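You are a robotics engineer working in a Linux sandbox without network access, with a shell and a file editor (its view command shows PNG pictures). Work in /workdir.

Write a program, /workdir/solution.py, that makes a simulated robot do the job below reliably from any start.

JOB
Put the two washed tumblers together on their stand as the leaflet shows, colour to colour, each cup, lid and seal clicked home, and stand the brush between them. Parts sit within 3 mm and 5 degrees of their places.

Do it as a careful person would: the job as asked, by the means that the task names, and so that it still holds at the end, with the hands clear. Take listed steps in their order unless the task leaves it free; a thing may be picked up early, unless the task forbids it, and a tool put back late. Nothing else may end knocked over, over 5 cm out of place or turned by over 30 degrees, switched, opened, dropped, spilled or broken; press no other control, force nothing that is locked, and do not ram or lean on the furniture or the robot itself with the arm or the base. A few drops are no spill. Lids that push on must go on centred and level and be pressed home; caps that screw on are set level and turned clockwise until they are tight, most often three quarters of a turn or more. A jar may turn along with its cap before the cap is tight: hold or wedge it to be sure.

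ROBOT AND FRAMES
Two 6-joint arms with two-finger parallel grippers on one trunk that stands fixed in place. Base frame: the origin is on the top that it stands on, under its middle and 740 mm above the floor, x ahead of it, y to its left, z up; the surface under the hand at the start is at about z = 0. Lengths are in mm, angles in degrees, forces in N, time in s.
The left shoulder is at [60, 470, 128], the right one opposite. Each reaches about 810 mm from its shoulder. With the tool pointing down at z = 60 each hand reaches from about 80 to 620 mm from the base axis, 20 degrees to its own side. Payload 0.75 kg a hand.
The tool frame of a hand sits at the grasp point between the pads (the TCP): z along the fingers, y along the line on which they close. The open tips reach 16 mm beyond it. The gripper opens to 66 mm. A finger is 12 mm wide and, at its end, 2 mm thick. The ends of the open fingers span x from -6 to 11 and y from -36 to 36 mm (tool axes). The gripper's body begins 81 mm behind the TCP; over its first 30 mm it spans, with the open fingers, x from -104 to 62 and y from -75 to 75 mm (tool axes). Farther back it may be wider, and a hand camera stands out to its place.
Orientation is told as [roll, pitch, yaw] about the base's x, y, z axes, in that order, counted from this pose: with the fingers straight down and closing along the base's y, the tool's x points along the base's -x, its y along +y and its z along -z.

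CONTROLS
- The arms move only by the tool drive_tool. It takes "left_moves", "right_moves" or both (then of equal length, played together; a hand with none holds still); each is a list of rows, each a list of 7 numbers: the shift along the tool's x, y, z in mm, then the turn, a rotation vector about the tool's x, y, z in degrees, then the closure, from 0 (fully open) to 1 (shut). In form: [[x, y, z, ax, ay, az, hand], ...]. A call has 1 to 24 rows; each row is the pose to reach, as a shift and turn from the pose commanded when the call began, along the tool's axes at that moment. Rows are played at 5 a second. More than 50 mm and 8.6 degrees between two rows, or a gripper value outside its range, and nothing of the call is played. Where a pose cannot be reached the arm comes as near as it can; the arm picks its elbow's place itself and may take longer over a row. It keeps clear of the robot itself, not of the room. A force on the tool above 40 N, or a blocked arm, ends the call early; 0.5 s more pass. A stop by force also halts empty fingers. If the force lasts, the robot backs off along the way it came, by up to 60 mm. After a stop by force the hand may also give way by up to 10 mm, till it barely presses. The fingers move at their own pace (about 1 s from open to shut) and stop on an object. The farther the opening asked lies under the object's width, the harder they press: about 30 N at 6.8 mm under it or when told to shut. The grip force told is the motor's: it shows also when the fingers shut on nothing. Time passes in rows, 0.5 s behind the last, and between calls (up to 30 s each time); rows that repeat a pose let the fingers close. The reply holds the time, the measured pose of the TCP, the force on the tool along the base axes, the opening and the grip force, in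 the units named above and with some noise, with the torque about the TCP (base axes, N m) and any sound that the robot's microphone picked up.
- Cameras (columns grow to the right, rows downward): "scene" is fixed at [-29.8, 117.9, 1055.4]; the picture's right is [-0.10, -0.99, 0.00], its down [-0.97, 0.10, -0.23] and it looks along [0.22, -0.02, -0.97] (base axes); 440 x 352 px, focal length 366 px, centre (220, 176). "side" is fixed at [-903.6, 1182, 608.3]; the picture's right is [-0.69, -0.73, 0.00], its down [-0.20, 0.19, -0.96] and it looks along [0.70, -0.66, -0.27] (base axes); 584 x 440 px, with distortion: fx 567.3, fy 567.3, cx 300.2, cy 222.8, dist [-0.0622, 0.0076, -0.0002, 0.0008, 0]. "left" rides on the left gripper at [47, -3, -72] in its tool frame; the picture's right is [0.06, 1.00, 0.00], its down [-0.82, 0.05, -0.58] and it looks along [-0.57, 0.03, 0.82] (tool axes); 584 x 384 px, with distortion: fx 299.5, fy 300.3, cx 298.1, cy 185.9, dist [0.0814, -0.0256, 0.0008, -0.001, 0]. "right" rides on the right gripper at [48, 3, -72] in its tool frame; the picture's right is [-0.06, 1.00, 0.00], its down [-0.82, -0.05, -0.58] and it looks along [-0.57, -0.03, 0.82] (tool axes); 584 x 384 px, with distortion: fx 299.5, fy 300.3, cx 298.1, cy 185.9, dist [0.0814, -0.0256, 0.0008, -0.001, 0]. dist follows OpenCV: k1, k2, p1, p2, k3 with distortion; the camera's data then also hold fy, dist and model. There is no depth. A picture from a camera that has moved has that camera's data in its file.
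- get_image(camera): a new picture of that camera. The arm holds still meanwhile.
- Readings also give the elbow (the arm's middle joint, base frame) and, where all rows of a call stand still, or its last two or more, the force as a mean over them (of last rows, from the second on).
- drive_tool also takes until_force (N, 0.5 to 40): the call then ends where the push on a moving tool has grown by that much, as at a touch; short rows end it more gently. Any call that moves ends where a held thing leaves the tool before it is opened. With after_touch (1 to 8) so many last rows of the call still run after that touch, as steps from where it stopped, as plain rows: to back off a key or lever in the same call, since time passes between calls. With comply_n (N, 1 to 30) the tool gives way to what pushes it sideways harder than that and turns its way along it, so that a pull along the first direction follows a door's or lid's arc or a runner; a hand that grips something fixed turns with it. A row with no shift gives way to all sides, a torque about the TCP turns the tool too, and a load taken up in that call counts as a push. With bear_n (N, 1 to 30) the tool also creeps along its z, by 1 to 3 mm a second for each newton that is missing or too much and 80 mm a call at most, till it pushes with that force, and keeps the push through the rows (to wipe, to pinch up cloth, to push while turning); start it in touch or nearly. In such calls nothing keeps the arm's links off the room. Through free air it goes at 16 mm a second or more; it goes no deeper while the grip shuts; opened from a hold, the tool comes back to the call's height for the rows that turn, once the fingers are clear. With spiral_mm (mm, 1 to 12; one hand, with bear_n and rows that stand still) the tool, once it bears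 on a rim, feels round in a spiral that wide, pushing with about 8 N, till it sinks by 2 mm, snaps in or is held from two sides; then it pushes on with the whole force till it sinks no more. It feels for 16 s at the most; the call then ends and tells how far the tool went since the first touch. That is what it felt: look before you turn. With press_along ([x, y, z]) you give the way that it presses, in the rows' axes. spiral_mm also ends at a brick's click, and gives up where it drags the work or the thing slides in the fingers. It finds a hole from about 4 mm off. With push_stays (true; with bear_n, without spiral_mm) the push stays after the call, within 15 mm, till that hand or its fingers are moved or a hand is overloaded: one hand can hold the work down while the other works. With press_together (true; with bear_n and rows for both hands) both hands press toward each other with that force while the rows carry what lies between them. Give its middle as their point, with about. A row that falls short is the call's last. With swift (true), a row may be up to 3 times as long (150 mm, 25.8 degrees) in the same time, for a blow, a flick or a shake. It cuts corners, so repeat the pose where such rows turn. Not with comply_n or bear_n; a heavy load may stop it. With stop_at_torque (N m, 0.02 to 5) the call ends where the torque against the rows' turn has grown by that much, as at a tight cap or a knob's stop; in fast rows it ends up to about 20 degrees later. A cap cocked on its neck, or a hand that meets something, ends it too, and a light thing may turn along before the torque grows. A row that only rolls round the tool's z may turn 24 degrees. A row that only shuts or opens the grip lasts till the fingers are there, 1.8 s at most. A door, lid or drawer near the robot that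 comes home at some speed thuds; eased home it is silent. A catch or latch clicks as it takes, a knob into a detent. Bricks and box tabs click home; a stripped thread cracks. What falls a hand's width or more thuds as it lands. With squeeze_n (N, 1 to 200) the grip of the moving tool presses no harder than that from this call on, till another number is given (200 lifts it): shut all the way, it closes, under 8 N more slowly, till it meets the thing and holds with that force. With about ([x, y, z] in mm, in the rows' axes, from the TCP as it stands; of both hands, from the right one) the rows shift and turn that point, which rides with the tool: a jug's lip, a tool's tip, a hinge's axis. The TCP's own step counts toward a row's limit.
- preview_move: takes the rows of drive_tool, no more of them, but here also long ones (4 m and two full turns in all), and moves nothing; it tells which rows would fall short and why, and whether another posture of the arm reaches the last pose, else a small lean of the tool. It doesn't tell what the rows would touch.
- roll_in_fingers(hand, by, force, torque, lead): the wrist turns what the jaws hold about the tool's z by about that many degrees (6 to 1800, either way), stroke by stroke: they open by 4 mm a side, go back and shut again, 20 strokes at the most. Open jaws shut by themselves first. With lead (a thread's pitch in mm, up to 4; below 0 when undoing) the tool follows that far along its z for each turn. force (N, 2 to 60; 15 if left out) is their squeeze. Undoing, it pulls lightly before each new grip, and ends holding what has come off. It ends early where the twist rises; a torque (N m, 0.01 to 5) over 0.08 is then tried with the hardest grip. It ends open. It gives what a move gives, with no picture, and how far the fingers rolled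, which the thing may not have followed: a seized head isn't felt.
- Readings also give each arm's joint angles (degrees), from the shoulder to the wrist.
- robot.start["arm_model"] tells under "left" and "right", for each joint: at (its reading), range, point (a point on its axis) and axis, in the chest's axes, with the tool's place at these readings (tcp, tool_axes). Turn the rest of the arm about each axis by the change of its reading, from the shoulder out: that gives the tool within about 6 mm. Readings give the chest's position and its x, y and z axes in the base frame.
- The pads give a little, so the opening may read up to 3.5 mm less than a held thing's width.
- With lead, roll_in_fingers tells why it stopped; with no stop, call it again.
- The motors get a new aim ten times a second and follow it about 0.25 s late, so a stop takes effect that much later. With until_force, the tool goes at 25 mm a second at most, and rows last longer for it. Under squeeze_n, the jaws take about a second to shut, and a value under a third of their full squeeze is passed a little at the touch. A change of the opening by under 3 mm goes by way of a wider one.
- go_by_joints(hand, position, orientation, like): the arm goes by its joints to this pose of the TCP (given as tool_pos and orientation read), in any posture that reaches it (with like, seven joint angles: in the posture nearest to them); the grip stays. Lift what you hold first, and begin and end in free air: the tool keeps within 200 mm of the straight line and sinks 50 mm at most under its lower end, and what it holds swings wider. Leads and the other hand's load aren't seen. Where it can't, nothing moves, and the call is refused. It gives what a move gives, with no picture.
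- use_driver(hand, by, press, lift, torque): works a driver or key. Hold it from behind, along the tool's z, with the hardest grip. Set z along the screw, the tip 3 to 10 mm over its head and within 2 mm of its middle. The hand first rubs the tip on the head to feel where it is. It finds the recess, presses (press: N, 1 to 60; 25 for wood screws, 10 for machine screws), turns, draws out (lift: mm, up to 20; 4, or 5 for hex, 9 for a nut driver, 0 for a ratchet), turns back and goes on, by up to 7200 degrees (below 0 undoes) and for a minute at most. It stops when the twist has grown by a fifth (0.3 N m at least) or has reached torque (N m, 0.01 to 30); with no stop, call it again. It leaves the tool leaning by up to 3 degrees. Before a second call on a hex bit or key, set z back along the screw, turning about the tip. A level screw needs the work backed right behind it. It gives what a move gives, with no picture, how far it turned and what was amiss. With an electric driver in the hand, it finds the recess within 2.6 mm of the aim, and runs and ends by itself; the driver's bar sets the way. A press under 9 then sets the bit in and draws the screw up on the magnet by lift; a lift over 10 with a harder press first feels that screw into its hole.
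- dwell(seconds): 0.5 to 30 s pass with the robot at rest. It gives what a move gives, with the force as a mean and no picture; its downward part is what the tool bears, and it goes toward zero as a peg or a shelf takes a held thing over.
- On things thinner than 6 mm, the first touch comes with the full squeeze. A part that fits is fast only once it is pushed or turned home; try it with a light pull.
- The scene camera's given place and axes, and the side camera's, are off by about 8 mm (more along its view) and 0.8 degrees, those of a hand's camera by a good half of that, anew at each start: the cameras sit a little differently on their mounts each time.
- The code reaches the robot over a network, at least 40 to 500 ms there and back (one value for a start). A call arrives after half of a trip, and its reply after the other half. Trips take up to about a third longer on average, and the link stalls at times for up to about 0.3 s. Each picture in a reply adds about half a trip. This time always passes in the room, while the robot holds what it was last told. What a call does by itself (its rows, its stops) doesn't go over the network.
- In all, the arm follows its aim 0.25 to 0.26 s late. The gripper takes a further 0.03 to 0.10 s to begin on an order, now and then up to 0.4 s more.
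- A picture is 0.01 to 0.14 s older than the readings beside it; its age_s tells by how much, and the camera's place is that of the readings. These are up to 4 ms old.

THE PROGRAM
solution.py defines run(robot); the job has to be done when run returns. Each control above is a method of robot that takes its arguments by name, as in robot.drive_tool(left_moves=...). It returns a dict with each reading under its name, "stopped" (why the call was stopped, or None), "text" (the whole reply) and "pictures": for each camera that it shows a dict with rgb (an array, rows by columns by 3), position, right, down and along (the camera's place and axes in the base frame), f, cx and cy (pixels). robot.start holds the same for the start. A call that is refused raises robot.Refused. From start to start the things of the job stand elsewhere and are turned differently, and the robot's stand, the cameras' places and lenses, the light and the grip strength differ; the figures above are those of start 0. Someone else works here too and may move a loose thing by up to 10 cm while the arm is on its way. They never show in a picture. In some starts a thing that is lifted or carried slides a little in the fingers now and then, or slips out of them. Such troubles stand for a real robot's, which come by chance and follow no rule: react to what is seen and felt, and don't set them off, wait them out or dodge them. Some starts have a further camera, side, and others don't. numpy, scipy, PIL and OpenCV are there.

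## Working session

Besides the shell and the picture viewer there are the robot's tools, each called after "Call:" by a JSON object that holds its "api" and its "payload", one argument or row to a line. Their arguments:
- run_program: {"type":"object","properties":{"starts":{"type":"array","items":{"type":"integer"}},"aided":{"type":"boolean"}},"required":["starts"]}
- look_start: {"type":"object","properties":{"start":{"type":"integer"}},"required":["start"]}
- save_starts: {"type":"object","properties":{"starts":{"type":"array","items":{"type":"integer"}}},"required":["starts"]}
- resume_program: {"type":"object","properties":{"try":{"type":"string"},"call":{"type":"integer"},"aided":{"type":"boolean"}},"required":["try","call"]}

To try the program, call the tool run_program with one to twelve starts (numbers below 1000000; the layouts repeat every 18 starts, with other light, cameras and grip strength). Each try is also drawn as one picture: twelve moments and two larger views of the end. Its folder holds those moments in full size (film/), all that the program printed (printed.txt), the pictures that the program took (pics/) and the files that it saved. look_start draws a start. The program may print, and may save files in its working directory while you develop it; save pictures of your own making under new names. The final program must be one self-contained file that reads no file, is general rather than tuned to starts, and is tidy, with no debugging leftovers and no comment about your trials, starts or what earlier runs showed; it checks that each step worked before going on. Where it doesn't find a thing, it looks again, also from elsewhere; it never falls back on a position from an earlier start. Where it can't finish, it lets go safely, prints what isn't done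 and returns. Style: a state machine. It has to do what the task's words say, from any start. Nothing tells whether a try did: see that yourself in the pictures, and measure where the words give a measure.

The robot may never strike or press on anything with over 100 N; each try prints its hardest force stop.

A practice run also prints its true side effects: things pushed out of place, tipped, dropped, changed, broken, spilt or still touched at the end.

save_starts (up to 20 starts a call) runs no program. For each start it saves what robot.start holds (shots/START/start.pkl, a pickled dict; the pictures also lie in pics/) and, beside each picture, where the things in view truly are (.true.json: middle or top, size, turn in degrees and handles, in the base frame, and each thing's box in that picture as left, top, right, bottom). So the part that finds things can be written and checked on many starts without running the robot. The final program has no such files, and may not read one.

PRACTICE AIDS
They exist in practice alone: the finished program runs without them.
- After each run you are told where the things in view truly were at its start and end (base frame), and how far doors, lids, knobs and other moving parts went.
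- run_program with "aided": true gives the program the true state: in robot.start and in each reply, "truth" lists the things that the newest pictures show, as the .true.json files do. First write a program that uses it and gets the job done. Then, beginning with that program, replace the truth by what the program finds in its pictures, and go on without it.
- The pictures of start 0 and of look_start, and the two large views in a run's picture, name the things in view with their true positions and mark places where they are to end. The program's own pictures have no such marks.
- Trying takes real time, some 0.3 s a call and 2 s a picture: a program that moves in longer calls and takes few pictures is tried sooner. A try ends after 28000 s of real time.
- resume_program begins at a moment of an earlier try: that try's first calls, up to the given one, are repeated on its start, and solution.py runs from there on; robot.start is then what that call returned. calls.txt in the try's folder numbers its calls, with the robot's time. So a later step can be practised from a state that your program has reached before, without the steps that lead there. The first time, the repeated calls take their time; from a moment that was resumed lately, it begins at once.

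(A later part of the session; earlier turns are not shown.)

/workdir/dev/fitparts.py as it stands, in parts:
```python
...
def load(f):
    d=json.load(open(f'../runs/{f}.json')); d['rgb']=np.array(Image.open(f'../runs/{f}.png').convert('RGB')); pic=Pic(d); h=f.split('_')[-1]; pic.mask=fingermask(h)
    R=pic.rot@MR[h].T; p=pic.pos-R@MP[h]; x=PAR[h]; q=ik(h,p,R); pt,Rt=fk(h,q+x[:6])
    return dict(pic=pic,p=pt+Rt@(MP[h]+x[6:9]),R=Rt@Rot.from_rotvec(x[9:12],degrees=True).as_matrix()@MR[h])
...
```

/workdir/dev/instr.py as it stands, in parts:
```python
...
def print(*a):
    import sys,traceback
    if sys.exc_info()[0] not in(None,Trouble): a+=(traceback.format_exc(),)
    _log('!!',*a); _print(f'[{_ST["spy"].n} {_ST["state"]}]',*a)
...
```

```bash
cd /workdir && cat src/g_plan.py
```

```text
# ---------------------------------------------------------------- planning

@dataclass
class Handling:
    """How a kind of part is taken and where it goes."""
    support: str        # the kind that it goes into
    seat: float         # its height on that support
    entry: float        # how deep it goes in
    tips: float         # height of the fingertips on the part when it goes in
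    widths: dict        # its width there, and at other heights where it can be taken just to move it
    opening: float
    play: float         # how far it may sit off its place
    press: float = 0.   # force that makes it click, if it clicks


HANDLING = {
    'boot': Handling('stand', 0., 12.4, 17, {17: 59}, 66., .55),
    'cup': Handling('boot', 4.3, 25.7, 84, {84: 58, 50: 55, 20: 50}, 66., .6, 21.),
    'lid': Handling('cup', 96.35, 8.65, 12, {12: 59}, 66., .9, 27.),
    'seal': Handling('lid', 14.05, 7.85, 11.5, {11.5: 27}, 46., .6, 18.),
    'straw': Handling('seal', -105.6, 124.6, 150, dict.fromkeys((150, 158, 120, 85, 50, 20, 3), 8), 28., .7),
    'brush': Handling('stand', 0., 45.8, 152, dict.fromkeys((152, 162, 102, 78, 50, 20, 3), 8.5), 28., .7),
}
HOVER = 22.                         # gap over a part or a seat at which the hand looks once more
FIXED = [(0, 0, 45, 1000)] + [(*at[:2], 85, 170) for at in SHOULDER.values()]       # mast and arm bases
FINGERTIP = hand_blocks(0)[0][:4]
WALLS = np.array([690., 615.])      # how far the room is free ahead and to the sides


def end_over(part, frame):
    return frame @ pose(UP * part.shape.height, turn(1, 180))


def awkwardness(q):
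    """Joints near their limits, a twisted wrist and a stretched arm all make for coarse work."""
    if q is None:
        return np.inf
    return 40 / (joint_margin(q) + 2) + abs(q[3]) / 40 + abs(q[5]) / 60 + max(0, 45 - q[2]) / 3


@dataclass
class Plan:
    """A grip on a part, told as if the part stood upright, and where the part is taken with it."""
    cost: float
    arm: Arm
    lean: float
    tips: float
    reversed: bool = False      # a straw is taken by its other end
    heading: float = 0.         # the fingers close across it
    spot: np.ndarray = None     # the part's pose on the table, if it is to be set down there first
    roll: float = 0.            # about a lying part's axis, away from what is beside it
    tight: bool = False         # the fingers open no more than they must
    graze: float = 0.           # how far the hand may come into the margins round things

    def opening(self, part):
        handling = HANDLING[part.kind]
        return min(handling.opening, handling.widths[self.tips] + 9 if self.tight else Arm.OPEN)

    def hand_on(self, frame, heading):
        """The fingers' frame on a part with this pose."""
        axis, lean = frame[:3, 2], np.radians(self.lean)
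        ahead = unit(np.cross(turn(2, heading)[:, 1], axis))
        pad = self.tips + 4.8 * np.cos(lean) + 5 * abs(np.sin(lean))
        facing = pose(frame[:3, 3], np.c_[ahead, np.cross(axis, ahead), axis])
        hand = facing @ pose(UP * pad, leaning(self.roll, self.lean)) @ pose(-PAD)
        return raised(hand, max(0, 1.5 - apply(hand, FINGERTIP)[:, 2].min()))

    def suits(self, shape):
        """Whether the body of the hand stays clear of the part itself."""
        points = hand_points(0)[0]
        body = apply(self.hand_on(pose(UP * 100), 0), points[points[:, 2] < -60])
        return cylinder_gaps(body, np.array([(0, 0, 100, *UP, shape.radius, shape.height)])).min() > 2


def cheapest(plans):
    return min((plan for plan in plans if np.isfinite(plan.cost)), key=lambda plan: plan.cost, default=None)


def cylinder_gaps(points, cylinders):
    """Distances of points from cylinders, each a row of foot, axis, radius and height."""
    foot, axis, (radius, height) = cylinders[:, :3], cylinders[:, 3:6], cylinders[:, 6:].T
    along = points @ axis.T - (foot * axis).sum(1)
    beside = np.sqrt(np.abs(cdist(points, foot, 'sqeuclidean') - along ** 2)) - radius
    beyond = np.maximum(along - height, -along)
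    return np.where((beside > 0) & (beyond > 0), np.hypot(beside, beyond), np.maximum(beside, beyond))


class Room:
    """The things as simple solids, for keeping a hand and its load clear of them."""

    def __init__(self, scene, without=(), other=None):
        posts = FIXED + [(x, y, 7, ROD_HEIGHT + 4) for x, y, _ in scene.rest]
        rows = [(x, y, -50, *UP, radius, top + 50) for x, y, radius, top in posts]
        for thing in scene.things:
            if thing.known and thing not in without and not thing.held():
                frame = thing.frame()
                rows += [(*apply(frame, piece.at), *frame[:3, 2], piece.radius + 2 * thing.loose(), piece.height)
                         for piece in thing.shape.pieces if isinstance(piece, Turned)]
        self.cylinders, self.leaflet = np.array(rows, float), scene.leaflet
        self.to_board = inverse(scene.stand.frame()) if scene.stand.known else None
        self.capsules = [] if other is None else self.arm_capsules(*other)

    @staticmethod
    def arm_capsules(arm, q):
        frame, elbow = arm.frame(q), elbow_at(arm.side, q)
        wrist = apply(frame, (0, 0, -200))
        hand = [((0, 0, -200), (0, 0, -20), 50), ((0, -50, -85), (0, 50, -85), 45), ((40, 0, -90), (-80, 0, -105), 42)]
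        return [(SHOULDER[arm.side], elbow, 55), (elbow, wrist, 55)] + [(*apply(frame, (a, b)), r) for a, b, r in hand]

    def distance(self, points):
        """How far the points are from anything but the table."""
        middle = points.mean(0, keepdims=True)
        near = cylinder_gaps(middle, self.cylinders)[0] < np.linalg.norm(points - middle, axis=1).max() + 50
        gaps = [cylinder_gaps(points, self.cylinders[near]).min(1, initial=200), (WALLS - np.abs(points[:, :2])).min(1)]
        if self.to_board is not None:
            gaps.append((np.abs(apply(self.to_board, points)) - [*BOARD, BOARD_TOP]).max(1))
        if self.leaflet.frame is not None:
            gaps.append(self.leaflet.distance(points))
        return np.min(gaps + [self.from_arm(points)], 0)

    def from_arm(self, points):
        gaps = np.full(len(points), 200.)
        for a, b, radius in self.capsules:
            along = np.clip((points - a) @ (b - a) / ((b - a) @ (b - a)), 0, 1)
            gaps = np.minimum(gaps, np.linalg.norm(points - a - along[:, None] * (b - a), axis=1) - radius - 15)
        return gaps

    def gaps(self, arm, q, width, load=None):
        """Spare room of the arm at readings q: of the fingertips and load, and of all the rest."""
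        points, berth = arm.body(q, width, load)
        spare = np.minimum(self.distance(points), points[:, 2]) - berth
        return spare[berth < 2].min(), spare[berth >= 2].min()


class Planner:
    def __init__(self, scene):
        self.scene = scene

    def support(self, part):
        kind = HANDLING[part.kind].support
        return self.scene.stand if kind == 'stand' else self.scene.parts[kind, part.colour]

    def seat(self, part):
        """Where the part belongs."""
        at = {'boot': RING_AT.get(part.colour), 'brush': TUBE_AT}.get(part.kind, UP * HANDLING[part.kind].seat)
        frame = self.support(part).frame()
        if part.kind == 'straw':
            return pose(apply(frame, UP * 10) + at - UP * 10)
        return pose(apply(frame, at))

    def seated(self, part):
        return part.known and part.parent is self.support(part)

    def stack(self, part):
        """The part and what sits on it, but for a straw that stands out of it."""
        return [part] + [thing for thing in self.scene.things if thing.rests_on(part) and thing.kind not in RODS]

    def rise(self, part, frame, tips):
        """How far the hand rises from its grip to be clear of the part."""
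        shift = frame @ inverse(part.frame())
        top = max(apply(shift @ thing.frame(), thing.shape.hull)[:, 2].max() for thing in self.stack(part))
        return HOVER + top - apply(frame, UP * tips)[2] + 8 * (frame[2, 2] < .8)

    def pick_pose(self, part):
        """A part that is to click is taken as it ought to sit, so that the fingers centre it."""
        return self.seat(part) if self.seated(part) and part.kind not in RODS else part.frame()

    @staticmethod
    def best_heading(room, part, grip, frame, rise):
        """The handiest heading at which the grip has room on the part and on the way up: its cost, and itself."""
        arm, width, ranked = grip.arm, grip.opening(part), []
        swings = np.arange(-180, 180, 15)
        level = np.abs(np.sin(np.radians(swings))) * np.hypot(*frame[:2, 2]) < .1       # neither finger is the lower
        for heading in bearing(frame[:3, 2]) + swings[level]:
            hand = grip.hand_on(frame, heading)
            low = arm.solve(raised(hand, -3))
            high = None if low is None else arm.solve(raised(hand, rise))
            if high is not None:
                ranked.append(((awkwardness(low) + awkwardness(high)) / 2, heading, arm.solve(hand), high))
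        best = np.inf, None
        for cost, heading, q, high in sorted(ranked, key=lambda option: option[0]):
            if cost < best[0] and q is not None:
                tips, body = np.add(room.gaps(arm, q, width), grip.graze)
                if tips > -1 and body > 0 and min(room.gaps(arm, high, width)) > 3:
                    best = min(best, (cost + 30 / (min(body, 25) + 3) - 1 + 3 * grip.graze / (tips + 3), heading))
        return best

    def grips(self, part, frame, tight=False, graze=0.):
        """The grips that suit a part with this pose. Those off its usual place only serve to move it."""
        handling, tilt = HANDLING[part.kind], 90 if part.kind in RODS else angle_between(frame[:3, 2], UP)
        if tilt < 20:
            leans = [((lean / 18) ** 2, lean, handling.tips) for lean in (-20, -10, 0, 10, 20, 28, 35, 42)]
        else:
            leans = [((side < 0) + abs(lean - min(tilt, 55)) / 25, side * lean, at)
                     for side in (1, -1) for at in handling.widths
                     for lean in (5, 20, 30, 40, 55, *range(70, 141, 10), 160, 180) if abs(lean - tilt) < 54]
        rolls = (0, -12, 12, -22, 22, -35, 35) if tight and 20 < tilt < 160 else (0,)
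        grips = [Plan(cost + (roll / 8) ** 2, arm, lean, at, roll=roll, tight=tight, graze=graze)
                 for arm in self.scene.arms.values() for cost, lean, at in leans for roll in rolls]
        return [grip for grip in grips if grip.suits(part.shape)]

    def reversals(self, part, frame, any_end):
        """Whether to take a straw by its other end. If it can be, the end that lies beside the bristles goes up."""
        brush = self.scene.parts['brush', '']
        if part.kind != 'straw' or frame[2, 2] > .8:
            return [False]
        if any_end:
            return [False, True]
        beside = brush.known and np.linalg.norm(brush.middle() - apply(frame, part.shape.middle)) < 75
        return [beside and frame[:3, 2] @ brush.frame()[:3, 2] < 0]

    def picks(self, room, part, frame, any_end=False, **manner):
        """The ways to take the part, cheapest first."""
        found = []
        for other_end in self.reversals(part, frame, any_end):
            taken = end_over(part, frame) if other_end else frame
            for grip in self.grips(part, taken, **manner):
                cost, heading = self.best_heading(room, part, grip, taken, self.rise(part, taken, grip.tips))
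                if heading is not None:
                    found.append(replace(grip, cost=grip.cost + cost, reversed=other_end, heading=heading))
        return sorted(found, key=lambda pick: pick.cost)

    def regrip(self, part, handy):
        """The best way to take hold of a part in its seat, preferably with the arm that is at hand."""
        picks = self.picks(Room(self.scene, self.stack(part)), part, self.pick_pose(part))
        return cheapest(replace(pick, cost=pick.cost - 4 * (pick.arm is handy))
                        for pick in picks if pick.tips == HANDLING[part.kind].tips)

    def plan(self, part, graze):
        """The best way to get the part to its seat: at once, or by way of free spots where it is taken anew.

        At the last such spot it is stood upright; before that it may be laid on its side, to turn it or get at it.
        If no such way shows, it is at least brought out into the open.
        """
        room, handling = Room(self.scene, [part]), HANDLING[part.kind]

        @functools.cache
        def seating(arm, lean):
            grip = Plan(0, arm, lean, handling.tips)
            return self.best_heading(room, part, grip, self.seat(part), handling.entry + HOVER)[0]

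        def way_from(frame, tilts, **manner):
            picks = self.picks(room, part, frame, **manner)
            best = cheapest(replace(pick, cost=pick.cost + seating(pick.arm, pick.lean))
                            for pick in picks if pick.tips == handling.tips)
            for index, tilt in enumerate(tilts):
                if picks and (best is None or best.cost > 13 and index == 0):
                    ways = self.relays(room, part, picks, tilt, lambda spot: way_from(spot, tilts[:index]))
                    best = cheapest(filter(None, [best, *ways]))
            return best

        def way_out():
            picks = self.picks(room, part, part.frame(), any_end=True, tight=True, graze=graze)
            return cheapest(plan for tilt in RESTS[part.kind] if picks
                            for plan in self.relays(room, part, picks, tilt, lambda spot: picks[0]))

        tilts = [tilt for tilt in RESTS[part.kind] if tilt == 0 or 80 < tilt < 100]
        return (way_from(part.frame(), tilts, any_end=part.stray)
                or way_from(part.frame(), tilts, any_end=True, tight=True) or way_out())

    def relays(self, room, part, picks, tilt, way_on):
        """Yields a few plans that set the part down at a tilt, on a free spot from which there is a way on."""
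        def ending_at(spot, pick):
            return replace(pick, cost=pick.cost + self.best_heading(room, part, pick, spot, HOVER + 15)[0], spot=spot)

        points = np.mgrid[140:501:30, -560:561:30, :1].reshape(3, -1).T
        free = np.minimum(room.distance(points + UP * 8) - (part.shape.reach if tilt % 180 else part.shape.radius), 50)
        for taker in self.scene.arms.values():
            strain = np.max([np.abs(np.linalg.norm(points - SHOULDER[arm.side], axis=1) - 400)
                             for arm in (picks[0].arm, taker)], 0)
            spots = [self.scene.resting(part, points[i], bearing(points[i] - SHOULDER[taker.side]) + yaw, tilt)
                     for i in np.argsort(strain - 3 * free)[:12] if free[i] > 15
                     for yaw in ((0, 180, 60, -60, 120, -120) if tilt % 180 else (0,))]
            given = (cheapest(ending_at(spot, pick) for pick in picks[:8]) for spot in spots)
            onward = ((plan, way_on(plan.spot)) for plan in itertools.islice(filter(None, given), 10))
            plans = (replace(plan, cost=2 + tilt / 15 + plan.cost + way.cost) for plan, way in onward if way)
            yield from itertools.islice(plans, 1 if tilt else 3)

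    def watch_post(self, arm, target, watched, busy=(), shunned=(), close=False):
        """The cost of the post where the arm best sees the (thing, frame) pairs, and the route to it.

        It is clear of the other arm's busy poses, and its sight runs in none of the shunned directions.
        """
        def sight_cost(eye):
            likeness = max([0] + [unit((target - eye)[:2]) @ unit(direction[:2]) for direction in shunned])
            return np.linalg.norm(eye - target) / 100 + 4 * likeness ** 2

        scene, other = self.scene, self.scene.other(arm)
        rooms = [Room(scene, other=(other, q)) for q in (other.q, *busy)]
        ranked = [(sight_cost(arm.camera.frame()[:3, 3]) - .5, arm.q)]
        for swing in (0, -20, 20, -40, 40, -60, 60):
            heading = bearing(target - SHOULDER[arm.side]) + swing
            for distance in (170, 230, 290, 360, 440)[not close:]:
                for slope, aside in ((20, 30), (32, 28), (45, 20), (60, 17)):
                    eye = target - turn(2, heading) @ turn(1, slope) @ [distance, 0, 0]
                    q = arm.solve(pose(eye, leaning(heading, 90 - slope - aside)) @ pose(-arm.camera.local[:3, 3]))
                    if q is not None:
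                        ranked.append((sight_cost(eye) + awkwardness(q) / 10 + abs(slope - 32) / 60, q))
        best = np.inf, None
        for cost, q in sorted(ranked, key=lambda option: option[0]):
            if cost >= best[0]:
                break
            if min(min(room.gaps(arm, q, arm.width)) for room in rooms) > 30:
                view = scene.view(arm, arm.frame(q), other.frame(busy[-1] if busy else None))
                cost += 5 * (1 - np.mean([view.edges(thing, frame)[3] for thing, frame in watched]))
                legs = None if cost >= best[0] else [] if q is arm.q else self.route(arm, q)
                if legs is not None:
                    best = cost, legs
        return best

    def route(self, arm, goal, thorough=False):
        """Legs of joint readings that take the arm and its load clear of everything to the goal, or None."""
        room = Room(self.scene, other=(self.scene.other(arm), self.scene.other(arm).q))
        load = None
        if arm.held:
            shape = arm.held.shape
            axis = np.outer(np.linspace(0, shape.height, 14), UP)
            load = apply(arm.held.local, np.vstack([shape.hull, axis]))
        loose = [thing.shape.height for thing in self.scene.things if thing.parent is None and thing.kind not in RODS]
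        floor = 0 if arm.held else max(loose) + 20

        def spare(q):
            return np.array([min(room.gaps(arm, q, arm.width, load)), arm.frame(q)[2, 3] - 16])

        ends = [(arm.frame(q)[:3, 3], spare(q)) for q in (arm.q, goal)]
        if ends[1][1][0] < 0:
            return None

        def free(q):
            at = arm.frame(q)[:3, 3]
            near_ends = [had - 4 + np.hypot(*(at - end)[:2]) * np.array([.25, .8]) for end, had in ends]
            return (spare(q) >= np.min([[22, floor]] + near_ends, 0)).all()

        def exits(q):
            frame = arm.frame(q)
            inward = unit((SHOULDER[arm.side] - frame[:3, 3]) * [1, 1, 0])
            return [arm.solve(pose(UP * up + inward * back) @ frame)
                    for up, back in ((35, 0), (70, 0), (70, 40), (110, 0), (110, 80), (160, 0), (160, 120), (230, 160))]

        stops, random = [arm.q, goal], np.random.default_rng(0)
        detours = [arm.q + (goal - arm.q) * share + random.normal([0, -10, 0, 0, 0, 0], [20, 15, 20, 20, 25, 20])
                   for share in random.uniform(-.3, 1.3, 60).clip(0, 1)]
        for more in (exits(arm.q) + exits(goal), detours)[:2 if thorough else 1]:
            stops += [q for q in more if joint_margin(q) > 0 and free(q)]
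            way = shortest_way(np.array(stops), free)
            if way:
                return [[q] for q in way]
        return None


def shortest_way(stops, free):
    """The joint readings to go by from the first stop to the second, with all between them free, or None."""
    length = np.abs((stops[:, None] - stops) * [8, 8, 6, 3, 3, 2]).max(2)
    cost, checked = length + 60, np.zeros(length.shape, bool)
    while True:
        before, way = dijkstra(cost, indices=0, return_predecessors=True)[1], [1]
        while way[-1] > 0:
            way.append(before[way[-1]])
        if way[-1] < 0:
            return None
        for a, b in zip(way, way[1:]):
            shares = sorted(np.linspace(0, 1, int(length[a, b] / 18) + 3)[1:-1], key=lambda share: abs(share - .5))
            if not checked[a, b] and not all(free(stops[a] + (stops[b] - stops[a]) * share) for share in shares):
                cost[a, b] = cost[b, a] = 0
                break
            checked[a, b] = checked[b, a] = True
        else:
            return list(stops[way[-2::-1]])
```

```bash
cd /workdir && ls runs/037_start222 && sed -n 1,5p runs/037_start222/calls.txt | cut -c1-300 && grep -n -i "reach" runs/037_start222/calls.txt | head
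```

```text
calls.txt
film
film.png
pics
printed.txt
solution.py
1 1.6 s go_by_joints
2 4.9 s drive_tool
3 5.0 s get_image
4 7.7 s drive_tool
5 7.8 s get_image
```

```bash
cd /workdir && grep -n "teal seal" runs/038_start222/log.txt | head -20; cat dev/instr.py | head -120
```

```text
266:  [218 t325] prepare teal seal 
267:  [218 t325] approach teal seal left lean 28 tips 11.5 cost 11 spot None
269:  [222 t336] grasp teal seal 
274:  [226 t341] lift teal seal pad off [-0.04 -0.38  0.16]
276:  [227 t343] carry teal seal 
277:  [231 t360] aim teal seal 
295:  [248 t374] insert teal seal est [-0.04  0.71 12.12] axis [-0.45 -0.2 ] true [0, 1, 12]
301:  [253 t379] release teal seal est [-0.21  0.07  0.2 ] axis [-0.6   0.05] true [0, 0, 0]
305:  [256 t383] check teal seal 
308:  [258 t383] choose teal seal true [0, 0, 0] home True doubted []


# ======== dev instrumentation ========
import pickle,time,io,os,zlib
np.set_printoptions(precision=2,suppress=True,linewidth=200)
TRUTH={'stand':'tumbler stand','leaflet':'leaflet','brush':'straw brush'}
for _c in COLOURS:
    for _k,_n in dict(boot='silicone boot',cup='tumbler',lid='tumbler lid',seal='straw seal',straw='straw').items(): TRUTH[f'{_c} {_k}']=f'{_c} {_n}'
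_NS=globals()
class _P(pickle.Pickler):
    def persistent_id(s,o):
        if isinstance(o,type) and _NS.get(o.__name__) is o and o.__module__==_NS['__name__']: return ('cls',o.__name__)
        if isinstance(o,_Spy): return ('robot',)
class _Spy:
    def __init__(s,robot): s._r=robot; s.start=robot.start; s.Refused=robot.Refused; s.n=0; s.clock=0; s.truth={}; s.log=[]; s.note(robot.start)
    def note(s,r):
        s.clock=r.get('clock',s.clock)
        if 'truth' in r:
            t=r['truth']; s.truth={x['name']:x for x in (t['things'] if isinstance(t,dict) else t)}
    def __getattr__(s,k):
        f=getattr(s._r,k)
        def g(**kw):
            s.n+=1; r=f(**kw); s.note(r); s.log.append((s.n,k,kw,{a:b for a,b in r.items() if a!='pictures'}))
            if k!='get_image':
                side='left' if 'left_moves' in kw or kw.get('hand')=='left' else 'right'; job=s.job; ex=''
                if job.part and TRUTH[job.part.name] in s.truth:
                    t=s.truth[TRUTH[job.part.name]]; ex=f"true {[int(v) for v in t['centre']]} t{t['tilt']}"
                    if job.arm and job.arm.held and job.arm.side==side and _ST['state'] in('aim','insert','release'):
                        ex+=f' rel {_rel(job,s)}'
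                if _ST['state'] in LOUD or r['stopped'] or r.get('heard'):
                    _log(f'      #{s.n} t{s.clock:.0f} {side[0]} z{r[side+"_tool_pos"][2]:.1f} F{r[side+"_contact_force"]} w{r[side+"_grip_width"]} {ex} {r["stopped"] or ""} {str(r.get("heard","")).upper()}')
            elif r.get('heard'): _log('      HEARD in picture',r['heard'])
            return r
        return g
_ST={'n':0,'state':''}
_F=open('log.txt','w')
_print=print
def _log(*a): _print(*a,file=_F,flush=True)
def print(*a):
    import sys,traceback
    if sys.exc_info()[0] not in(None,Trouble): a+=(traceback.format_exc(),)
    _log('!!',*a); _print(f'[{_ST["spy"].n} {_ST["state"]}]',*a)
def _bottom(t,h):
    return np.array(t['centre'])
def _rel(job,spy):
    """true middle of the part relative to its true place"""
    p=job.part; sup=job.planner.support(p); a,b=spy.truth.get(TRUTH[p.name]),spy.truth.get(TRUTH[sup.name])
    if not(a and b): return ''
    if sup.kind=='stand': at=np.array(b['centre'])*[1,1,0]+turn(2,b['yaw'])@(RING_AT[p.colour] if p.colour else TUBE_AT)
    else: at=np.array(b['centre'])+UP*(HANDLING[p.kind].seat-sup.shape.height/2)
    return np.round(np.array(a['centre'])-UP*p.shape.height/2-at).astype(int).tolist()
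def _snap(job,name,extra=None):
    b=io.BytesIO(); _P(b).dump((job,extra)); open(name,'wb').write(zlib.compress(b.getvalue(),1))
def overlay(scene,arm,data,fits,scale=1,label=''):
    im=cv2.resize(data['rgb'][::-1,::-1,::-1],None,fx=scale,fy=scale,interpolation=cv2.INTER_CUBIC).copy(); view=scene.view(arm); W=arm.lens.size-1
    cs,_=cv2.findContours(view.mask[::-1,::-1].copy(),cv2.RETR_LIST,cv2.CHAIN_APPROX_SIMPLE); cv2.drawContours(im,[(c*scale).astype(np.int32) for c in cs],-1,(90,90,0),1)
    for t in scene.things:
        if not t.known: continue
        pts,_,_,sh=view.edges(t,t.frame())
        if not len(pts): continue
        u=(W-arm.lens.project(apply(inverse(view.camera)@t.frame(),pts))+.5)*scale-.5; f=fits.get(t); col=(255,0,255) if f else (0,0,255) if t.missed else (0,255,255)
        for p in u: cv2.circle(im,tuple(np.round(p*16).astype(int).tolist()),8,col,-1,cv2.LINE_AA,4)
        cv2.putText(im,t.kind[:3]+(f' {f.edge*100:.0f}/{f.paint*100:.0f}/{f.shown*100:.0f}' if f else ''),tuple(np.clip(u.min(0)-[0,3],[0,10],None).astype(int).tolist()),0,.38,(0,255,0),1,cv2.LINE_AA)
    if scene.leaflet.frame is not None:
        f=apply(inverse(view.camera),scene.leaflet.face()[[0,1,3,2]])
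        for a,b in zip(f,np.roll(f,1,0)):
            P=np.linspace(a,b,40); P=P[P[:,2]>30]
            for p in (W-arm.lens.project(P))*scale: cv2.circle(im,tuple(np.clip(p,-99,9999).astype(int).tolist()),1,(255,255,0),-1)
    cv2.putText(im,label,(4,im.shape[0]-5),0,.45,(0,255,255),1,cv2.LINE_AA)
    return im
def _short(t): return t.colour[:1]+t.kind[:3]
def run(robot):
    spy=_ST['spy']=_Spy(robot); job=spy.job=Job(spy); st=_ST; t00=time.process_time(); first=dict(spy.truth)
    shoot,study,survey=Scene.shoot,Scene.study,Scene.survey
    def myshoot(scene,arm,data=None):
        shot=shoot(scene,arm,data); st['n']+=1; shot.n=st['n']
        _snap(job,f'look_{shot.n:03d}.pkz',(arm.side,shot.data,(),{},spy.truth)); return shot
    def mystudy(scene,shot,*a):
        t0=time.process_time(); fits=study(scene,shot,*a); dt=time.process_time()-t0; n=shot.n; arm=shot.arm
        cv2.imwrite(f'ov_{n:03d}.jpg',overlay(scene,arm,shot.data,fits,1,f'{n} {arm.side} {st["state"]} {job.part.name if job.part else ""}'),[1,92])
        out=[]
        for t in scene.things:
            if t in fits or (t.known and t.missed):
                e=np.round(t.middle()-spy.truth[TRUTH[t.name]]['centre']).astype(int).tolist() if TRUTH[t.name] in spy.truth else ''
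                out.append(f'{_short(t)}:'+(f'{fits[t].score*100:.0f}' if t in fits else 'MISS')+str(e).replace(' ',''))
        if out or st['state']!='survey': _log(f'    look {n} {arm.side} {dt:.1f}s',' '.join(out))
        return fits
    Scene.shoot,Scene.study=myshoot,mystudy
    add=Hunt.add
    def myadd(h,shot):
        t0=time.process_time(); add(h,shot); tr=spy.truth.get(TRUTH[h.part.name]); st_=spy.truth.get('tumbler stand'); out=[]; best=h.best()
        for l in h.leads[:3]+([best] if best and not any(best is l for l in h.leads[:3]) else []):
            out.append(f"{'*' if l is best else ''}{np.round(h.middle(l)).astype(int).tolist()} t{angle_between(l.frame[:3,2],UP):.0f}{'p' if l.propped else ''} s{l.support:.0f} c{l.clear}{'' if h.possible(l) else ' X'}")
        _log(f'    HUNT {shot.n} {shot.arm.side} {time.process_time()-t0:.0f}s true {tr and [round(v) for v in tr["centre"]]} t{tr and tr["tilt"]} |',' | '.join(out))
    Hunt.add=myadd
    adopt=Hunt.adopt
    def myadopt(h,lead):
        adopt(h,lead); t=h.part; scene=h.scene; tr=spy.truth.get(TRUTH[t.name]); st_=spy.truth.get('tumbler stand')
        for shot in h.shots[-3:]:
            scene.recall(shot); cv2.imwrite(f'ov_{shot.n:03d}.jpg',overlay(scene,shot.arm,shot.data,{},1,f'{shot.n} {shot.arm.side} hunt {t.name}'),[1,92])
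        e=tr and st_ and f"err {np.round(t.middle()-tr['centre']-(scene.stand.middle()-st_['centre'])*[1,1,0])} true z{tr['centre'][2]} t{tr['tilt']}"
        _log(f'    ADOPTED {t.name} at {np.round(t.middle())} tilt {angle_between(t.frame()[:3,2],UP):.0f} {e}')
    Hunt.adopt=myadopt
    def wrap(name):
        f=getattr(Job,name)
        def g(s):
            st['state']=name; ex=''
            if name=='approach': ex=f'{s.arm.side} lean {s.plan.lean} tips {s.plan.tips} cost {s.plan.cost:.0f} spot {None if s.plan.spot is None else s.plan.spot[:2,3]}'
            if name in('release','insert') and s.arm.held:
                fr=s.arm.frame()@s.part.local; ex=f"est {fr[:3,3]-s.destination()[0][:3,3]} axis {np.degrees(fr[:2,2])} true {_rel(s,spy)}"
            if name in('lift','tighten'): ex=f"pad off {apply(s.arm.frame(),PAD)-apply(s.pick_frames()[0],PAD)}"
            if name=='choose' and s.part and s.planner.seated(s.part): ex=f'true {_rel(s,spy)} home {s.part in s.home} doubted {[p.name for p in s.doubted]}'
            if name in('choose','prepare','gauge','finish') and s.part and s.part.kind in RODS and s.planner.seated(s.part):
                ex+=' LEAN '+' '.join(f"{_short(p)} {angle_between(p.frame()[:3,2],UP):.1f}+-{np.linalg.norm(p.unsure_lean()):.1f} true {spy.truth.get(TRUTH[p.name],{}).get('tilt')}" for p in s.parts if p is s.part or name=='finish' and p.kind in RODS)
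            _log(f'  [{spy.n} t{spy.clock:.0f}] {name} {s.part.name if s.part else ""} {ex}')
            return f(s)
        g.__name__=name; setattr(Job,name,g)
    for name in STATES:
        if hasattr(Job,name): wrap(name)
    try: job.run()
```

```bash
cd /workdir && cat src/a_geometry.py && sed -n 262,300p runs/038_start222/log.txt | cut -c1-220
```

```text
"""Puts two tumblers together on their stand, colour to colour, and stands the brush between them.

The hands' cameras find the things by fitting their outlines, and one Kalman filter follows the things and the
errors of the soft arms. The class Job is the state machine. For each part, in the leaflet's order, it goes through
    choose, prepare, approach, grasp, lift, carry, aim, insert, release, check
with the other hand watching. A part that is gone leads to search or hunt, one that has not clicked to tighten,
a rod (straw or brush) to gauge and, if it leans, to straighten, and any trouble to recover.
Lengths are in mm, angles in degrees, forces in N.
"""
import contextlib
import copy
import functools
import itertools
import re
from dataclasses import dataclass, replace

import cv2
import numpy as np
from scipy.sparse.csgraph import dijkstra
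from scipy.spatial.distance import cdist
from scipy.spatial.transform import Rotation

# ---------------------------------------------------------------- geometry

UP = np.array([0., 0., 1.])
FINGERS_DOWN = np.diag([-1., 1., -1.])


def unit(v):
    return v / np.maximum(np.linalg.norm(v, axis=-1, keepdims=True), 1e-9)


def turn(axis, degrees):
    """Rotation matrix about coordinate axis 0, 1 or 2."""
    c, s = np.cos(np.radians(degrees)), np.sin(np.radians(degrees))
    i, j = (axis + 1) % 3, (axis + 2) % 3
    m = np.eye(3)
    m[i, i], m[i, j], m[j, i], m[j, j] = c, -s, s, c
    return m


def pose(position=(0, 0, 0), rotation=None):
    m = np.eye(4)
    m[:3, 3] = position
    if rotation is not None:
        m[:3, :3] = rotation
    return m


def inverse(m):
    return pose(-m[:3, :3].T @ m[:3, 3], m[:3, :3].T)


def apply(m, points):
    return np.asarray(points, float) @ m[:3, :3].T + m[:3, 3]


def raised(m, dz):
    return pose(UP * dz) @ m


def step_pose(step):
    """Pose of a six-vector: shift in mm, then rotation vector in degrees."""
    return pose(step[:3], cv2.Rodrigues(np.radians(step[3:]).astype(float))[0])


def pose_step(m):
    return np.r_[m[:3, 3], Rotation.from_matrix(m[:3, :3]).as_rotvec(degrees=True)]


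def adjoint(m):
    """Carries a small six-vector step from frame m into the frame that m is given in."""
    (x, y, z), r = np.radians(m[:3, 3]), m[:3, :3]
    a = np.zeros((6, 6))
    a[:3, :3] = a[3:, 3:] = r
    a[:3, 3:] = np.array([[0, -z, y], [z, 0, -x], [-y, x, 0]]) @ r
    return a


def bearing(v):
    return np.degrees(np.arctan2(v[1], v[0]))


def angle_between(a, b):
    return np.degrees(np.arccos(np.clip(unit(a) @ unit(b), -1, 1)))


def leaning(heading, lean):
    """Tool rotation with level jaws, the fingers leaning from straight down toward heading."""
    return turn(2, heading) @ turn(1, -lean) @ FINGERS_DOWN


# -------------------------------------------------------------- kinematics

SHOULDER = {'left': np.array([60., 470., 128.]), 'right': np.array([60., -470., 128.])}
JOINT_SIGN = {'left': np.array([-1., 1, 1, -1, 1, -1]), 'right': np.ones(6)}
JOINT_AXIS = (2, 1, 1, 2, 1, 2)
LINKS = np.array([[0, 0, 0], [59.55, 0, 300], [0, 0, 0], [0, 0, 300], [0, 0, 0], [0, 0, 199.7]])
JOINT_LOW = np.array([-170., -95., 22., -168., 12., -170.])
JOINT_HIGH = np.array([170., 65., 165., 168., 121., 170.])


def forward(side, q, twists=False):
    """Tool pose for joint angles; on request also each joint's step per degree."""
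    p, r, columns = SHOULDER[side], np.eye(3), []
    for axis, sign, angle, link in zip(JOINT_AXIS, JOINT_SIGN[side], q, LINKS):
        if twists:
            columns.append(adjoint(pose(p, r))[:, 3 + axis] * sign)
        r = r @ turn(axis, sign * angle)
        p = p + r @ link
    return (pose(p, r), np.array(columns).T) if twists else pose(p, r)


def backward(side, tool):
    """Joint angles for a tool pose (elbow up, wrist bent forward), or None out of reach."""
    upper, fore = np.linalg.norm(LINKS[1]), LINKS[3, 2]
    crook = np.arctan2(LINKS[1, 0], LINKS[1, 2])
    wrist = tool[:3, 3] - tool[:3, 2] * LINKS[5, 2] - SHOULDER[side]
    c = (wrist @ wrist - upper ** 2 - fore ** 2) / (2 * upper * fore)
    if abs(c) > 1:
        return None
    bend = np.arccos(c)
    lift = np.arctan2(np.hypot(*wrist[:2]), wrist[2]) - np.arctan2(fore * np.sin(bend), upper + fore * c)
    arm = np.r_[bearing(wrist), np.degrees([lift - crook, bend + crook])]
    m = (turn(2, arm[0]) @ turn(1, arm[1] + arm[2])).T @ tool[:3, :3]
    hand = np.degrees([np.arctan2(m[1, 2], m[0, 2]), np.arccos(np.clip(m[2, 2], -1, 1)),
                       np.arctan2(m[2, 1], -m[2, 0])])
    return np.r_[arm, hand] * JOINT_SIGN[side]


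def elbow_at(side, q):
    return SHOULDER[side] + turn(2, q[0] * JOINT_SIGN[side][0]) @ turn(1, q[1]) @ LINKS[1]


def joint_margin(q):
    return -1. if q is None else min((q - JOINT_LOW).min(), (JOINT_HIGH - q).min())


def joint_load(side, q):
    """Rough share of the arm's weight that each joint bears."""
    elbow = turn(2, q[0] * JOINT_SIGN[side][0]) @ turn(1, q[1] + q[2])
    hand = np.cross(forward(side, q)[:3, 2], -UP)
    pitch = hand @ (elbow @ turn(2, q[3] * JOINT_SIGN[side][3]))[:, 1]
    fore = np.sin(np.radians(q[1] + q[2]))
    return np.array([0, .55 * np.sin(np.radians(q[1] + 11)) + .35 * fore + .1 * pitch,
                     .75 * fore + .25 * pitch, hand @ elbow[:, 2] * JOINT_SIGN[side][3], pitch, 0])
      #216 t322 r z115.3 F[0.0, 0.0, -1.3] w57.1 true [295, -2, 69] t0  
      #217 t324 r z115.5 F[0.2, -1.6, -0.9] w66.0 true [295, -2, 69] t0  
      #218 t325 r z173.9 F[0.7, 0.2, -1.5] w66.0 true [295, -2, 69] t0  
  [218 t325] choose orange cup true [0, 0, 0] home True doubted []
  [218 t325] prepare teal seal 
  [218 t325] approach teal seal left lean 28 tips 11.5 cost 11 spot None
    look 55 left 0.2s tsea:97[-3,0,0]
  [222 t336] grasp teal seal 
      #223 t338 l z42.6 F[0.3, -0.9, 1.1] w45.9 true [188, 384, 10] t0  
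      #224 t338 l z41.2 F[-0.4, 0.4, 0.1] w45.9 true [188, 384, 10] t0  
      #225 t340 l z29.6 F[-0.1, -0.9, 1.2] w45.9 true [188, 384, 10] t0  
      #226 t341 l z28.9 F[0.8, -0.8, 0.0] w25.1 true [188, 385, 10] t0  
  [226 t341] lift teal seal pad off [-0.04 -0.38  0.16]
      #227 t343 l z64.5 F[-0.3, -0.4, -1.1] w25.1 true [188, 382, 45] t1  
  [227 t343] carry teal seal 
  [231 t360] aim teal seal 
    look 56 right 0.3s sta:95[0,-1,5] tboo:76[0,-1,0] oboo:82[0,0,-1] tcup:84[0,-1,-1] ocup:90[0,-1,-1] tlid:97[0,-1,0] olid:100[0,-1,0] tsea:90[0,0,0]
    look 57 left 0.2s tlid:91[0,-1,0] tsea:92[0,-1,0] osea:100[1,-1,-1] tstr:92[1,-2,1] ostr:100[1,-2,1]
      #234 t362 l z163.1 F[0.9, -3.4, 0.2] w25.1 true [280, -111, 146] t1 rel [-2, 1, 10]  
    look 58 right 0.3s sta:94[0,-1,5] tboo:65[0,-1,0] oboo:71[-1,0,-1] tcup:89[0,-1,0] ocup:91[-1,0,-1] tlid:94[0,-1,0] olid:100[-1,0,0] tsea:90[0,-1,0]
    look 59 left 0.2s tlid:92[0,-1,0] tsea:97[0,-1,0] osea:85[1,-1,-1] tstr:84[1,-2,1] bru:83[1,-2,1]
      #237 t364 l z162.0 F[1.5, -5.3, 0.8] w25.1 true [280, -111, 145] t1 rel [-2, 1, 9]  
      #238 t365 l z176.2 F[-0.3, -1.2, -1.1] w25.1 true [281, -112, 159] t0 rel [-1, 0, 23]  
      #239 t366 l z169.9 F[0.1, -2.9, -0.2] w25.1 true [282, -111, 152] t0 rel [0, 1, 16]  
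      #240 t367 l z168.7 F[1.6, -4.1, 1.4] w25.1 true [281, -111, 151] t0 rel [-1, 1, 15]  
      #241 t368 l z168.8 F[2.1, -5.5, 0.9] w25.1 true [281, -111, 151] t0 rel [-1, 1, 15]  
      #242 t369 l z168.9 F[1.9, -3.0, 0.8] w25.1 true [281, -111, 151] t0 rel [-1, 1, 15]  
      #243 t370 l z169.0 F[0.6, -2.8, 0.6] w25.1 true [281, -111, 152] t0 rel [-1, 1, 16]  
      #244 t371 l z169.2 F[1.3, -3.0, 0.5] w25.1 true [281, -111, 152] t0 rel [-1, 1, 16]  
      #245 t372 l z169.4 F[1.6, -3.4, 1.1] w25.1 true [281, -111, 152] t0 rel [-1, 1, 16]  
      #246 t373 l z169.6 F[1.2, -4.8, 0.5] w25.1 true [282, -111, 152] t0 rel [0, 1, 16]  
      #247 t374 l z168.6 F[1.6, -4.1, 1.4] w25.1 true [281, -111, 151] t0 rel [-1, 1, 15]  
      #248 t374 l z165.3 F[1.8, -5.5, 1.1] w25.1 true [282, -111, 148] t1 rel [0, 1, 12]  
  [248 t374] insert teal seal est [-0.04  0.71 12.12] axis [-0.45 -0.2 ] true [0, 1, 12]
      #249 t376 l z161.5 F[2.5, -5.0, 1.3] w25.1 true [281, -111, 144] t1 rel [-1, 1, 8]  
      #250 t376 l z159.1 F[1.3, -4.6, 0.7] w25.1 true [282, -111, 141] t1 rel [0, 1, 5]  
      #251 t377 l z156.9 F[2.8, -4.1, 1.4] w25.1 true [282, -111, 139] t1 rel [0, 1, 3]  
      #252 t378 l z154.6 F[2.2, -3.9, 1.4] w25.1 true [282, -111, 137] t1 rel [0, 1, 1]  
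      #253 t379 l z153.4 F[1.5, -4.5, 1.9] w25.1 true [281, -112, 136] t0 rel [0, 0, 0]  SNAP
```

```bash
cd /workdir && sed -n 205,275p runs/037_start222/calls.txt | paste - - - | column -t; ls runs/037_start222/pics | head -100 | paste - - - - - -; cat dev/load.py
```

```text
000_left.json	000_left.png	000_right.json	000_right.png	000_scene.json	000_scene.png
000_side.json	000_side.png	003_left.json	003_left.png	006_left.json	006_left.png
008_left.json	008_left.png	011_left.json	011_left.png	015_right.json	015_right.png
017_right.json	017_right.png	019_right.json	019_right.png	022_right.json	022_right.png
025_right.json	025_right.png	034_left.json	034_left.png	035_right.json	035_right.png
037_left.json	037_left.png	038_right.json	038_right.png	058_left.json	058_left.png
059_right.json	059_right.png	062_left.json	062_left.png	074_right.json	074_right.png
075_left.json	075_left.png	077_right.json	077_right.png	078_left.json	078_left.png
088_right.json	088_right.png	089_left.json	089_left.png	092_left.json	092_left.png
103_right.json	103_right.png	104_left.json	104_left.png	106_right.json	106_right.png
107_left.json	107_left.png	126_right.json	126_right.png	127_left.json	127_left.png
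130_left.json	130_left.png	138_right.json	138_right.png	139_left.json	139_left.png
141_right.json	141_right.png	142_left.json	142_left.png	157_right.json	157_right.png
158_left.json	158_left.png	160_left.json	160_left.png	170_right.json	170_right.png
171_left.json	171_left.png	173_right.json	173_right.png	174_left.json	174_left.png
192_right.json	192_right.png	193_left.json	193_left.png	195_left.json	195_left.png
208_right.json	208_right.png	216_left.json	216_left.png		
"""exec the src files in one namespace, plus debugging helpers"""
import glob,pickle,json,sys,time,os
for _f in sorted(glob.glob('/workdir/src/*.py')): exec(compile(open(_f).read(),_f,'exec'))
np.set_printoptions(precision=2,suppress=True,linewidth=170)
TRUTH={'stand':'tumbler stand','leaflet':'leaflet','brush':'straw brush'}
for c in COLOURS:
    for k,n in dict(boot='silicone boot',cup='tumbler',lid='tumbler lid',seal='straw seal',straw='straw').items(): TRUTH[f'{c} {k}']=f'{c} {n}'
class Fake:
    def __init__(s,start): s.start=start
def overlay(scene,arm,data,fits,scale=1,label=''):
    im=cv2.resize(data['rgb'][::-1,::-1,::-1],None,fx=scale,fy=scale,interpolation=cv2.INTER_CUBIC).copy(); view=scene.view(arm); W=arm.lens.size-1
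    cs,_=cv2.findContours(view.mask[::-1,::-1].copy(),cv2.RETR_LIST,cv2.CHAIN_APPROX_SIMPLE); cv2.drawContours(im,[(c*scale).astype(np.int32) for c in cs],-1,(90,90,0),1)
    for t in scene.things:
        if not t.known: continue
        pts,_,_,sh=view.edges(t,t.frame())
        if not len(pts): continue
        u=(W-arm.lens.project(apply(inverse(view.camera)@t.frame(),pts))+.5)*scale-.5; f=fits.get(t); col=(255,0,255) if f else (0,0,255) if t.missed else (0,255,255)
        for p in u: cv2.circle(im,tuple(np.round(p*16).astype(int).tolist()),8,col,-1,cv2.LINE_AA,4)
        cv2.putText(im,t.kind[:3]+(f' {f.edge*100:.0f}/{f.paint*100:.0f}/{f.shown*100:.0f}' if f else ''),tuple(np.clip(u.min(0)-[0,3],[0,10],None).astype(int).tolist()),0,.38,(0,255,0),1,cv2.LINE_AA)
    if scene.leaflet.frame is not None:
        f=apply(inverse(view.camera),scene.leaflet.face()[[0,1,3,2]])
        for a,b in zip(f,np.roll(f,1,0)):
            P=np.linspace(a,b,40); P=P[P[:,2]>30]
            for p in (W-arm.lens.project(P))*scale: cv2.circle(im,tuple(np.clip(p,-99,9999).astype(int).tolist()),1,(255,255,0),-1)
    cv2.putText(im,label,(4,im.shape[0]-5),0,.45,(0,255,255),1,cv2.LINE_AA)
    return im
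def sheet(ims,cols,out='/tmp/m.png'):
    ims=ims+[ims[0]*0]*(-len(ims)%cols); cv2.imwrite(out,np.vstack([np.hstack(ims[i:i+cols]) for i in range(0,len(ims),cols)]))
def errors(scene,truth):
    out={}
    for t in scene.things:
        if t.known and TRUTH[t.name] in truth:
            c=truth[TRUTH[t.name]]['centre']; m=apply(t.frame(),[96,0,133]) if t.kind=='leaflet' else t.middle()
            out[t.name+('?' if t.missed else '')]=np.round(m-c,1).tolist()
    if scene.leaflet.frame is not None and 'leaflet' in truth: out['leaflet']=np.round(apply(scene.leaflet.frame,[96,0,133])-truth['leaflet']['centre']).tolist()
    return out
def verbose():
    old=Fit.refine
    def f(s):
        old(s); print('     fit',s.thing.name,np.round(apply(s.result(),s.thing.shape.middle)),'yaw',round(bearing(s.result()[:3,2 if s.thing.kind in RODS else 0])),'e/p/shown %.2f %.2f %.2f'%(s.edge,s.paint,s.shown),'step',s.step); return s
    Fit.refine=f
if os.environ.get('V'): verbose()
import zlib,io
class _U(pickle.Unpickler):
    def persistent_load(s,p): return globals()[p[1]] if p[0]=='cls' else None
def snap(run,n):
    """job, (side,data,args,kwargs,truth)"""
    name=f'look_{n:03d}.pkz' if isinstance(n,int) else n
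    return _U(io.BytesIO(zlib.decompress(open(f'/workdir/runs/{run}/{name}','rb').read()))).load()
def reshape(job):
    sc=job.scene; sc.stand.shape=stand_shape(); sc.stand.fast=sc.stand.stray=False
    for (k,c),t in sc.parts.items(): t.shape=part_shape(k,c); t.fast=getattr(t,"fast",False); t.stray=getattr(t,"stray",False)
    for a in sc.arms.values(): a.fingers.shape=finger_shape(66.)
def zoom(fit,data,z=5,size=(400,400)):
    """crop round a fit: green found edges, red not found"""
    px,nr=fit.outline(); off,found=fit.picture.nearest_edges(px,nr,1.5); c=(px.min(0)+px.max(0))/2
    z=min(z,.9*min(np.array(size)/np.ptp(px,axis=0))); M=np.array([[-z,0,size[0]/2+z*c[0]],[0,-z,size[1]/2+z*c[1]]])
    im=cv2.warpAffine(data['rgb'][...,::-1].copy(),M,size,flags=cv2.INTER_CUBIC); im=(255*(im/255)**.7).astype(np.uint8); blur=np.hypot(.2,.12*fit.scale)
    for p,o,f in zip(px@M[:,:2].T+M[:,2],off,found): cv2.circle(im,tuple(np.round(p*16).astype(int).tolist()),20,(0,255,0) if f and abs(o)<.45+1.2*blur else (0,255,255) if f else (0,0,255),-1,cv2.LINE_AA,4)
    cv2.putText(im,f'{fit.thing.name} e{fit.edge:.2f} p{fit.paint:.2f} s{fit.shown:.2f}',(3,12),0,.45,(255,255,255),1,cv2.LINE_AA)
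    return imbash: column: command not found
```

```bash
cd /workdir && sed -n 205,300p runs/037_start222/calls.txt | paste - - - - ; ls runs/037_start222/pics/*.json | xargs -n1 basename | tail -n +48 | tr '\n' ' '; cat runs/037_start222/pics/216_left.json
```

```text
205 309.2 s drive_tool	206 310.3 s drive_tool	207 311.6 s drive_tool	208 312.9 s drive_tool
209 313.1 s get_image	210 313.7 s get_image	211 316.1 s drive_tool	212 316.3 s get_image
213 318.1 s drive_tool	214 319.6 s drive_tool	215 320.7 s drive_tool	216 321.6 s drive_tool
217 322.5 s drive_tool	218 323.4 s drive_tool	219 325.2 s drive_tool	220 327.1 s drive_tool
221 328.0 s drive_tool	222 329.2 s drive_tool	223 330.9 s drive_tool	224 332.6 s drive_tool
225 336.2 s drive_tool	226 336.4 s get_image	227 337.8 s drive_tool	228 338.7 s go_by_joints
229 339.8 s drive_tool	230 341.3 s drive_tool	231 341.5 s get_image	232 342.7 s drive_tool
233 343.8 s go_by_joints	234 344.9 s drive_tool	235 345.1 s get_image	236 346.7 s drive_tool
237 347.6 s go_by_joints	238 348.7 s drive_tool	239 350.1 s drive_tool	240 350.2 s get_image
241 351.8 s drive_tool	242 352.7 s drive_tool	243 354.0 s drive_tool	244 355.5 s drive_tool
245 357.0 s drive_tool	246 357.9 s go_by_joints	247 362.4 s drive_tool	248 368.1 s drive_tool
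249 372.9 s drive_tool	250 373.1 s get_image	251 373.7 s get_image	252 375.4 s drive_tool
253 375.6 s get_image	254 376.2 s get_image	255 377.4 s drive_tool	256 378.5 s drive_tool
257 379.6 s drive_tool	258 380.7 s drive_tool	259 381.6 s drive_tool	260 382.9 s drive_tool
261 384.2 s drive_tool	262 384.3 s get_image	263 384.9 s get_image	264 390.8 s drive_tool
265 392.1 s drive_tool	266 395.4 s drive_tool	267 395.6 s get_image	268 397.2 s drive_tool
269 398.5 s drive_tool	270 400.0 s drive_tool	271 401.4 s drive_tool	272 405.2 s drive_tool
273 410.1 s drive_tool	274 411.4 s drive_tool	275 411.6 s get_image	276 412.4 s get_image
277 414.0 s drive_tool	278 414.2 s get_image	279 414.7 s get_image	280 416.1 s drive_tool
281 417.2 s drive_tool	282 418.1 s drive_tool	283 419.2 s drive_tool	284 420.3 s drive_tool
285 421.2 s drive_tool	286 422.5 s drive_tool	287 424.0 s drive_tool	288 424.2 s get_image
289 424.8 s get_image	290 427.0 s drive_tool	291 432.7 s drive_tool	292 434.6 s drive_tool
293 434.7 s get_image	294 436.4 s drive_tool	295 437.2 s drive_tool	296 438.5 s drive_tool
297 440.0 s drive_tool	298 441.5 s drive_tool	299 447.4 s drive_tool	300 448.9 s drive_tool
195_left.json 208_right.json 216_left.json 217_right.json 219_left.json 220_right.json 241_left.json 242_right.json 244_right.json 259_left.json 265_left.json 269_left.json 274_left.json 285_right.json 286_left.json 288_right.json 289_left.json 298_right.json 299_left.json 303_right.json 312_left.json 313_right.json 315_left.json 316_right.json 326_left.json 327_right.json 331_right.json 341_left.json 342_right.json 344_left.json 345_right.json 351_left.json 362_left.json 363_right.json 366_right.json 369_right.json 381_left.json 382_right.json 385_left.json 386_right.json 390_left.json 401_left.json 402_right.json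 404_left.json 407_right.json 416_left.json 417_right.json 419_left.json 420_right.json 427_left.json 434_left.json 435_right.json 439_right.json 441_left.json 442_right.json {"position": [353.7, 260.4, 218.1], "right": [0.9855, -0.1657, -0.0376], "down": [-0.0154, -0.3073, 0.9514], "along": [-0.1692, -0.9371, -0.3054], "f": 299.5, "cx": 298.1, "cy": 185.9, "fy": 300.3, "dist": [0.0814, -0.0256, 0.0008, -0.001, 0], "model": "radial", "age_s": 0.03}
```

```bash
cd /workdir && cat > solution.py <<'E'
def run(robot):
    print(robot.start['text'])
    for j in robot.start.get('arm_model', {}).get('left', {}).get('joints', []):
        print(j)
E
python3 - <<'E'
import pickle,glob
f=sorted(glob.glob('/workdir/shots/*/start.pkl'))[0]
s=pickle.load(open(f,'rb'))
print(s['arm_model']['left'])
E
```

```text
{'at': [4.17, -17.26, 0.0, 102.33, -0.14, 95.66, 4.14], 'range': [[-175.0, 175.0], [-104.0, 70.0], [0.0, 0.0], [2.0, 178.0], [-175.0, 175.0], [-105.0, 126.0], [-175.0, 175.0]], 'point': [[60.0, 470.0, -48.0], [60.0, 470.0, 0.0], [60.0, 470.0, 0.0], [28.0, 472.3, 304.2], [226.7, 457.8, 321.4], [326.1, 450.6, 329.9], [324.7, 450.9, 225.2]], 'axis': [[0.0, 0.0, -1.0], [0.0728, 0.9973, 0.0], [0.0, 0.0, 0.0], [0.0728, 0.9973, 0.0], [-0.9937, 0.0725, -0.0858], [0.0726, 0.9974, 0.0024], [0.0126, -0.0033, 0.9999]], 'slides': [False, False, False, False, False, False, False], 'tcp': [323.6, 451.2, 130.2], 'tool_axes': [[-0.9999, -0.0004, 0.0118], [-0.0004, 1.0, 0.0033], [-0.0118, 0.0033, -0.9999]]}
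```

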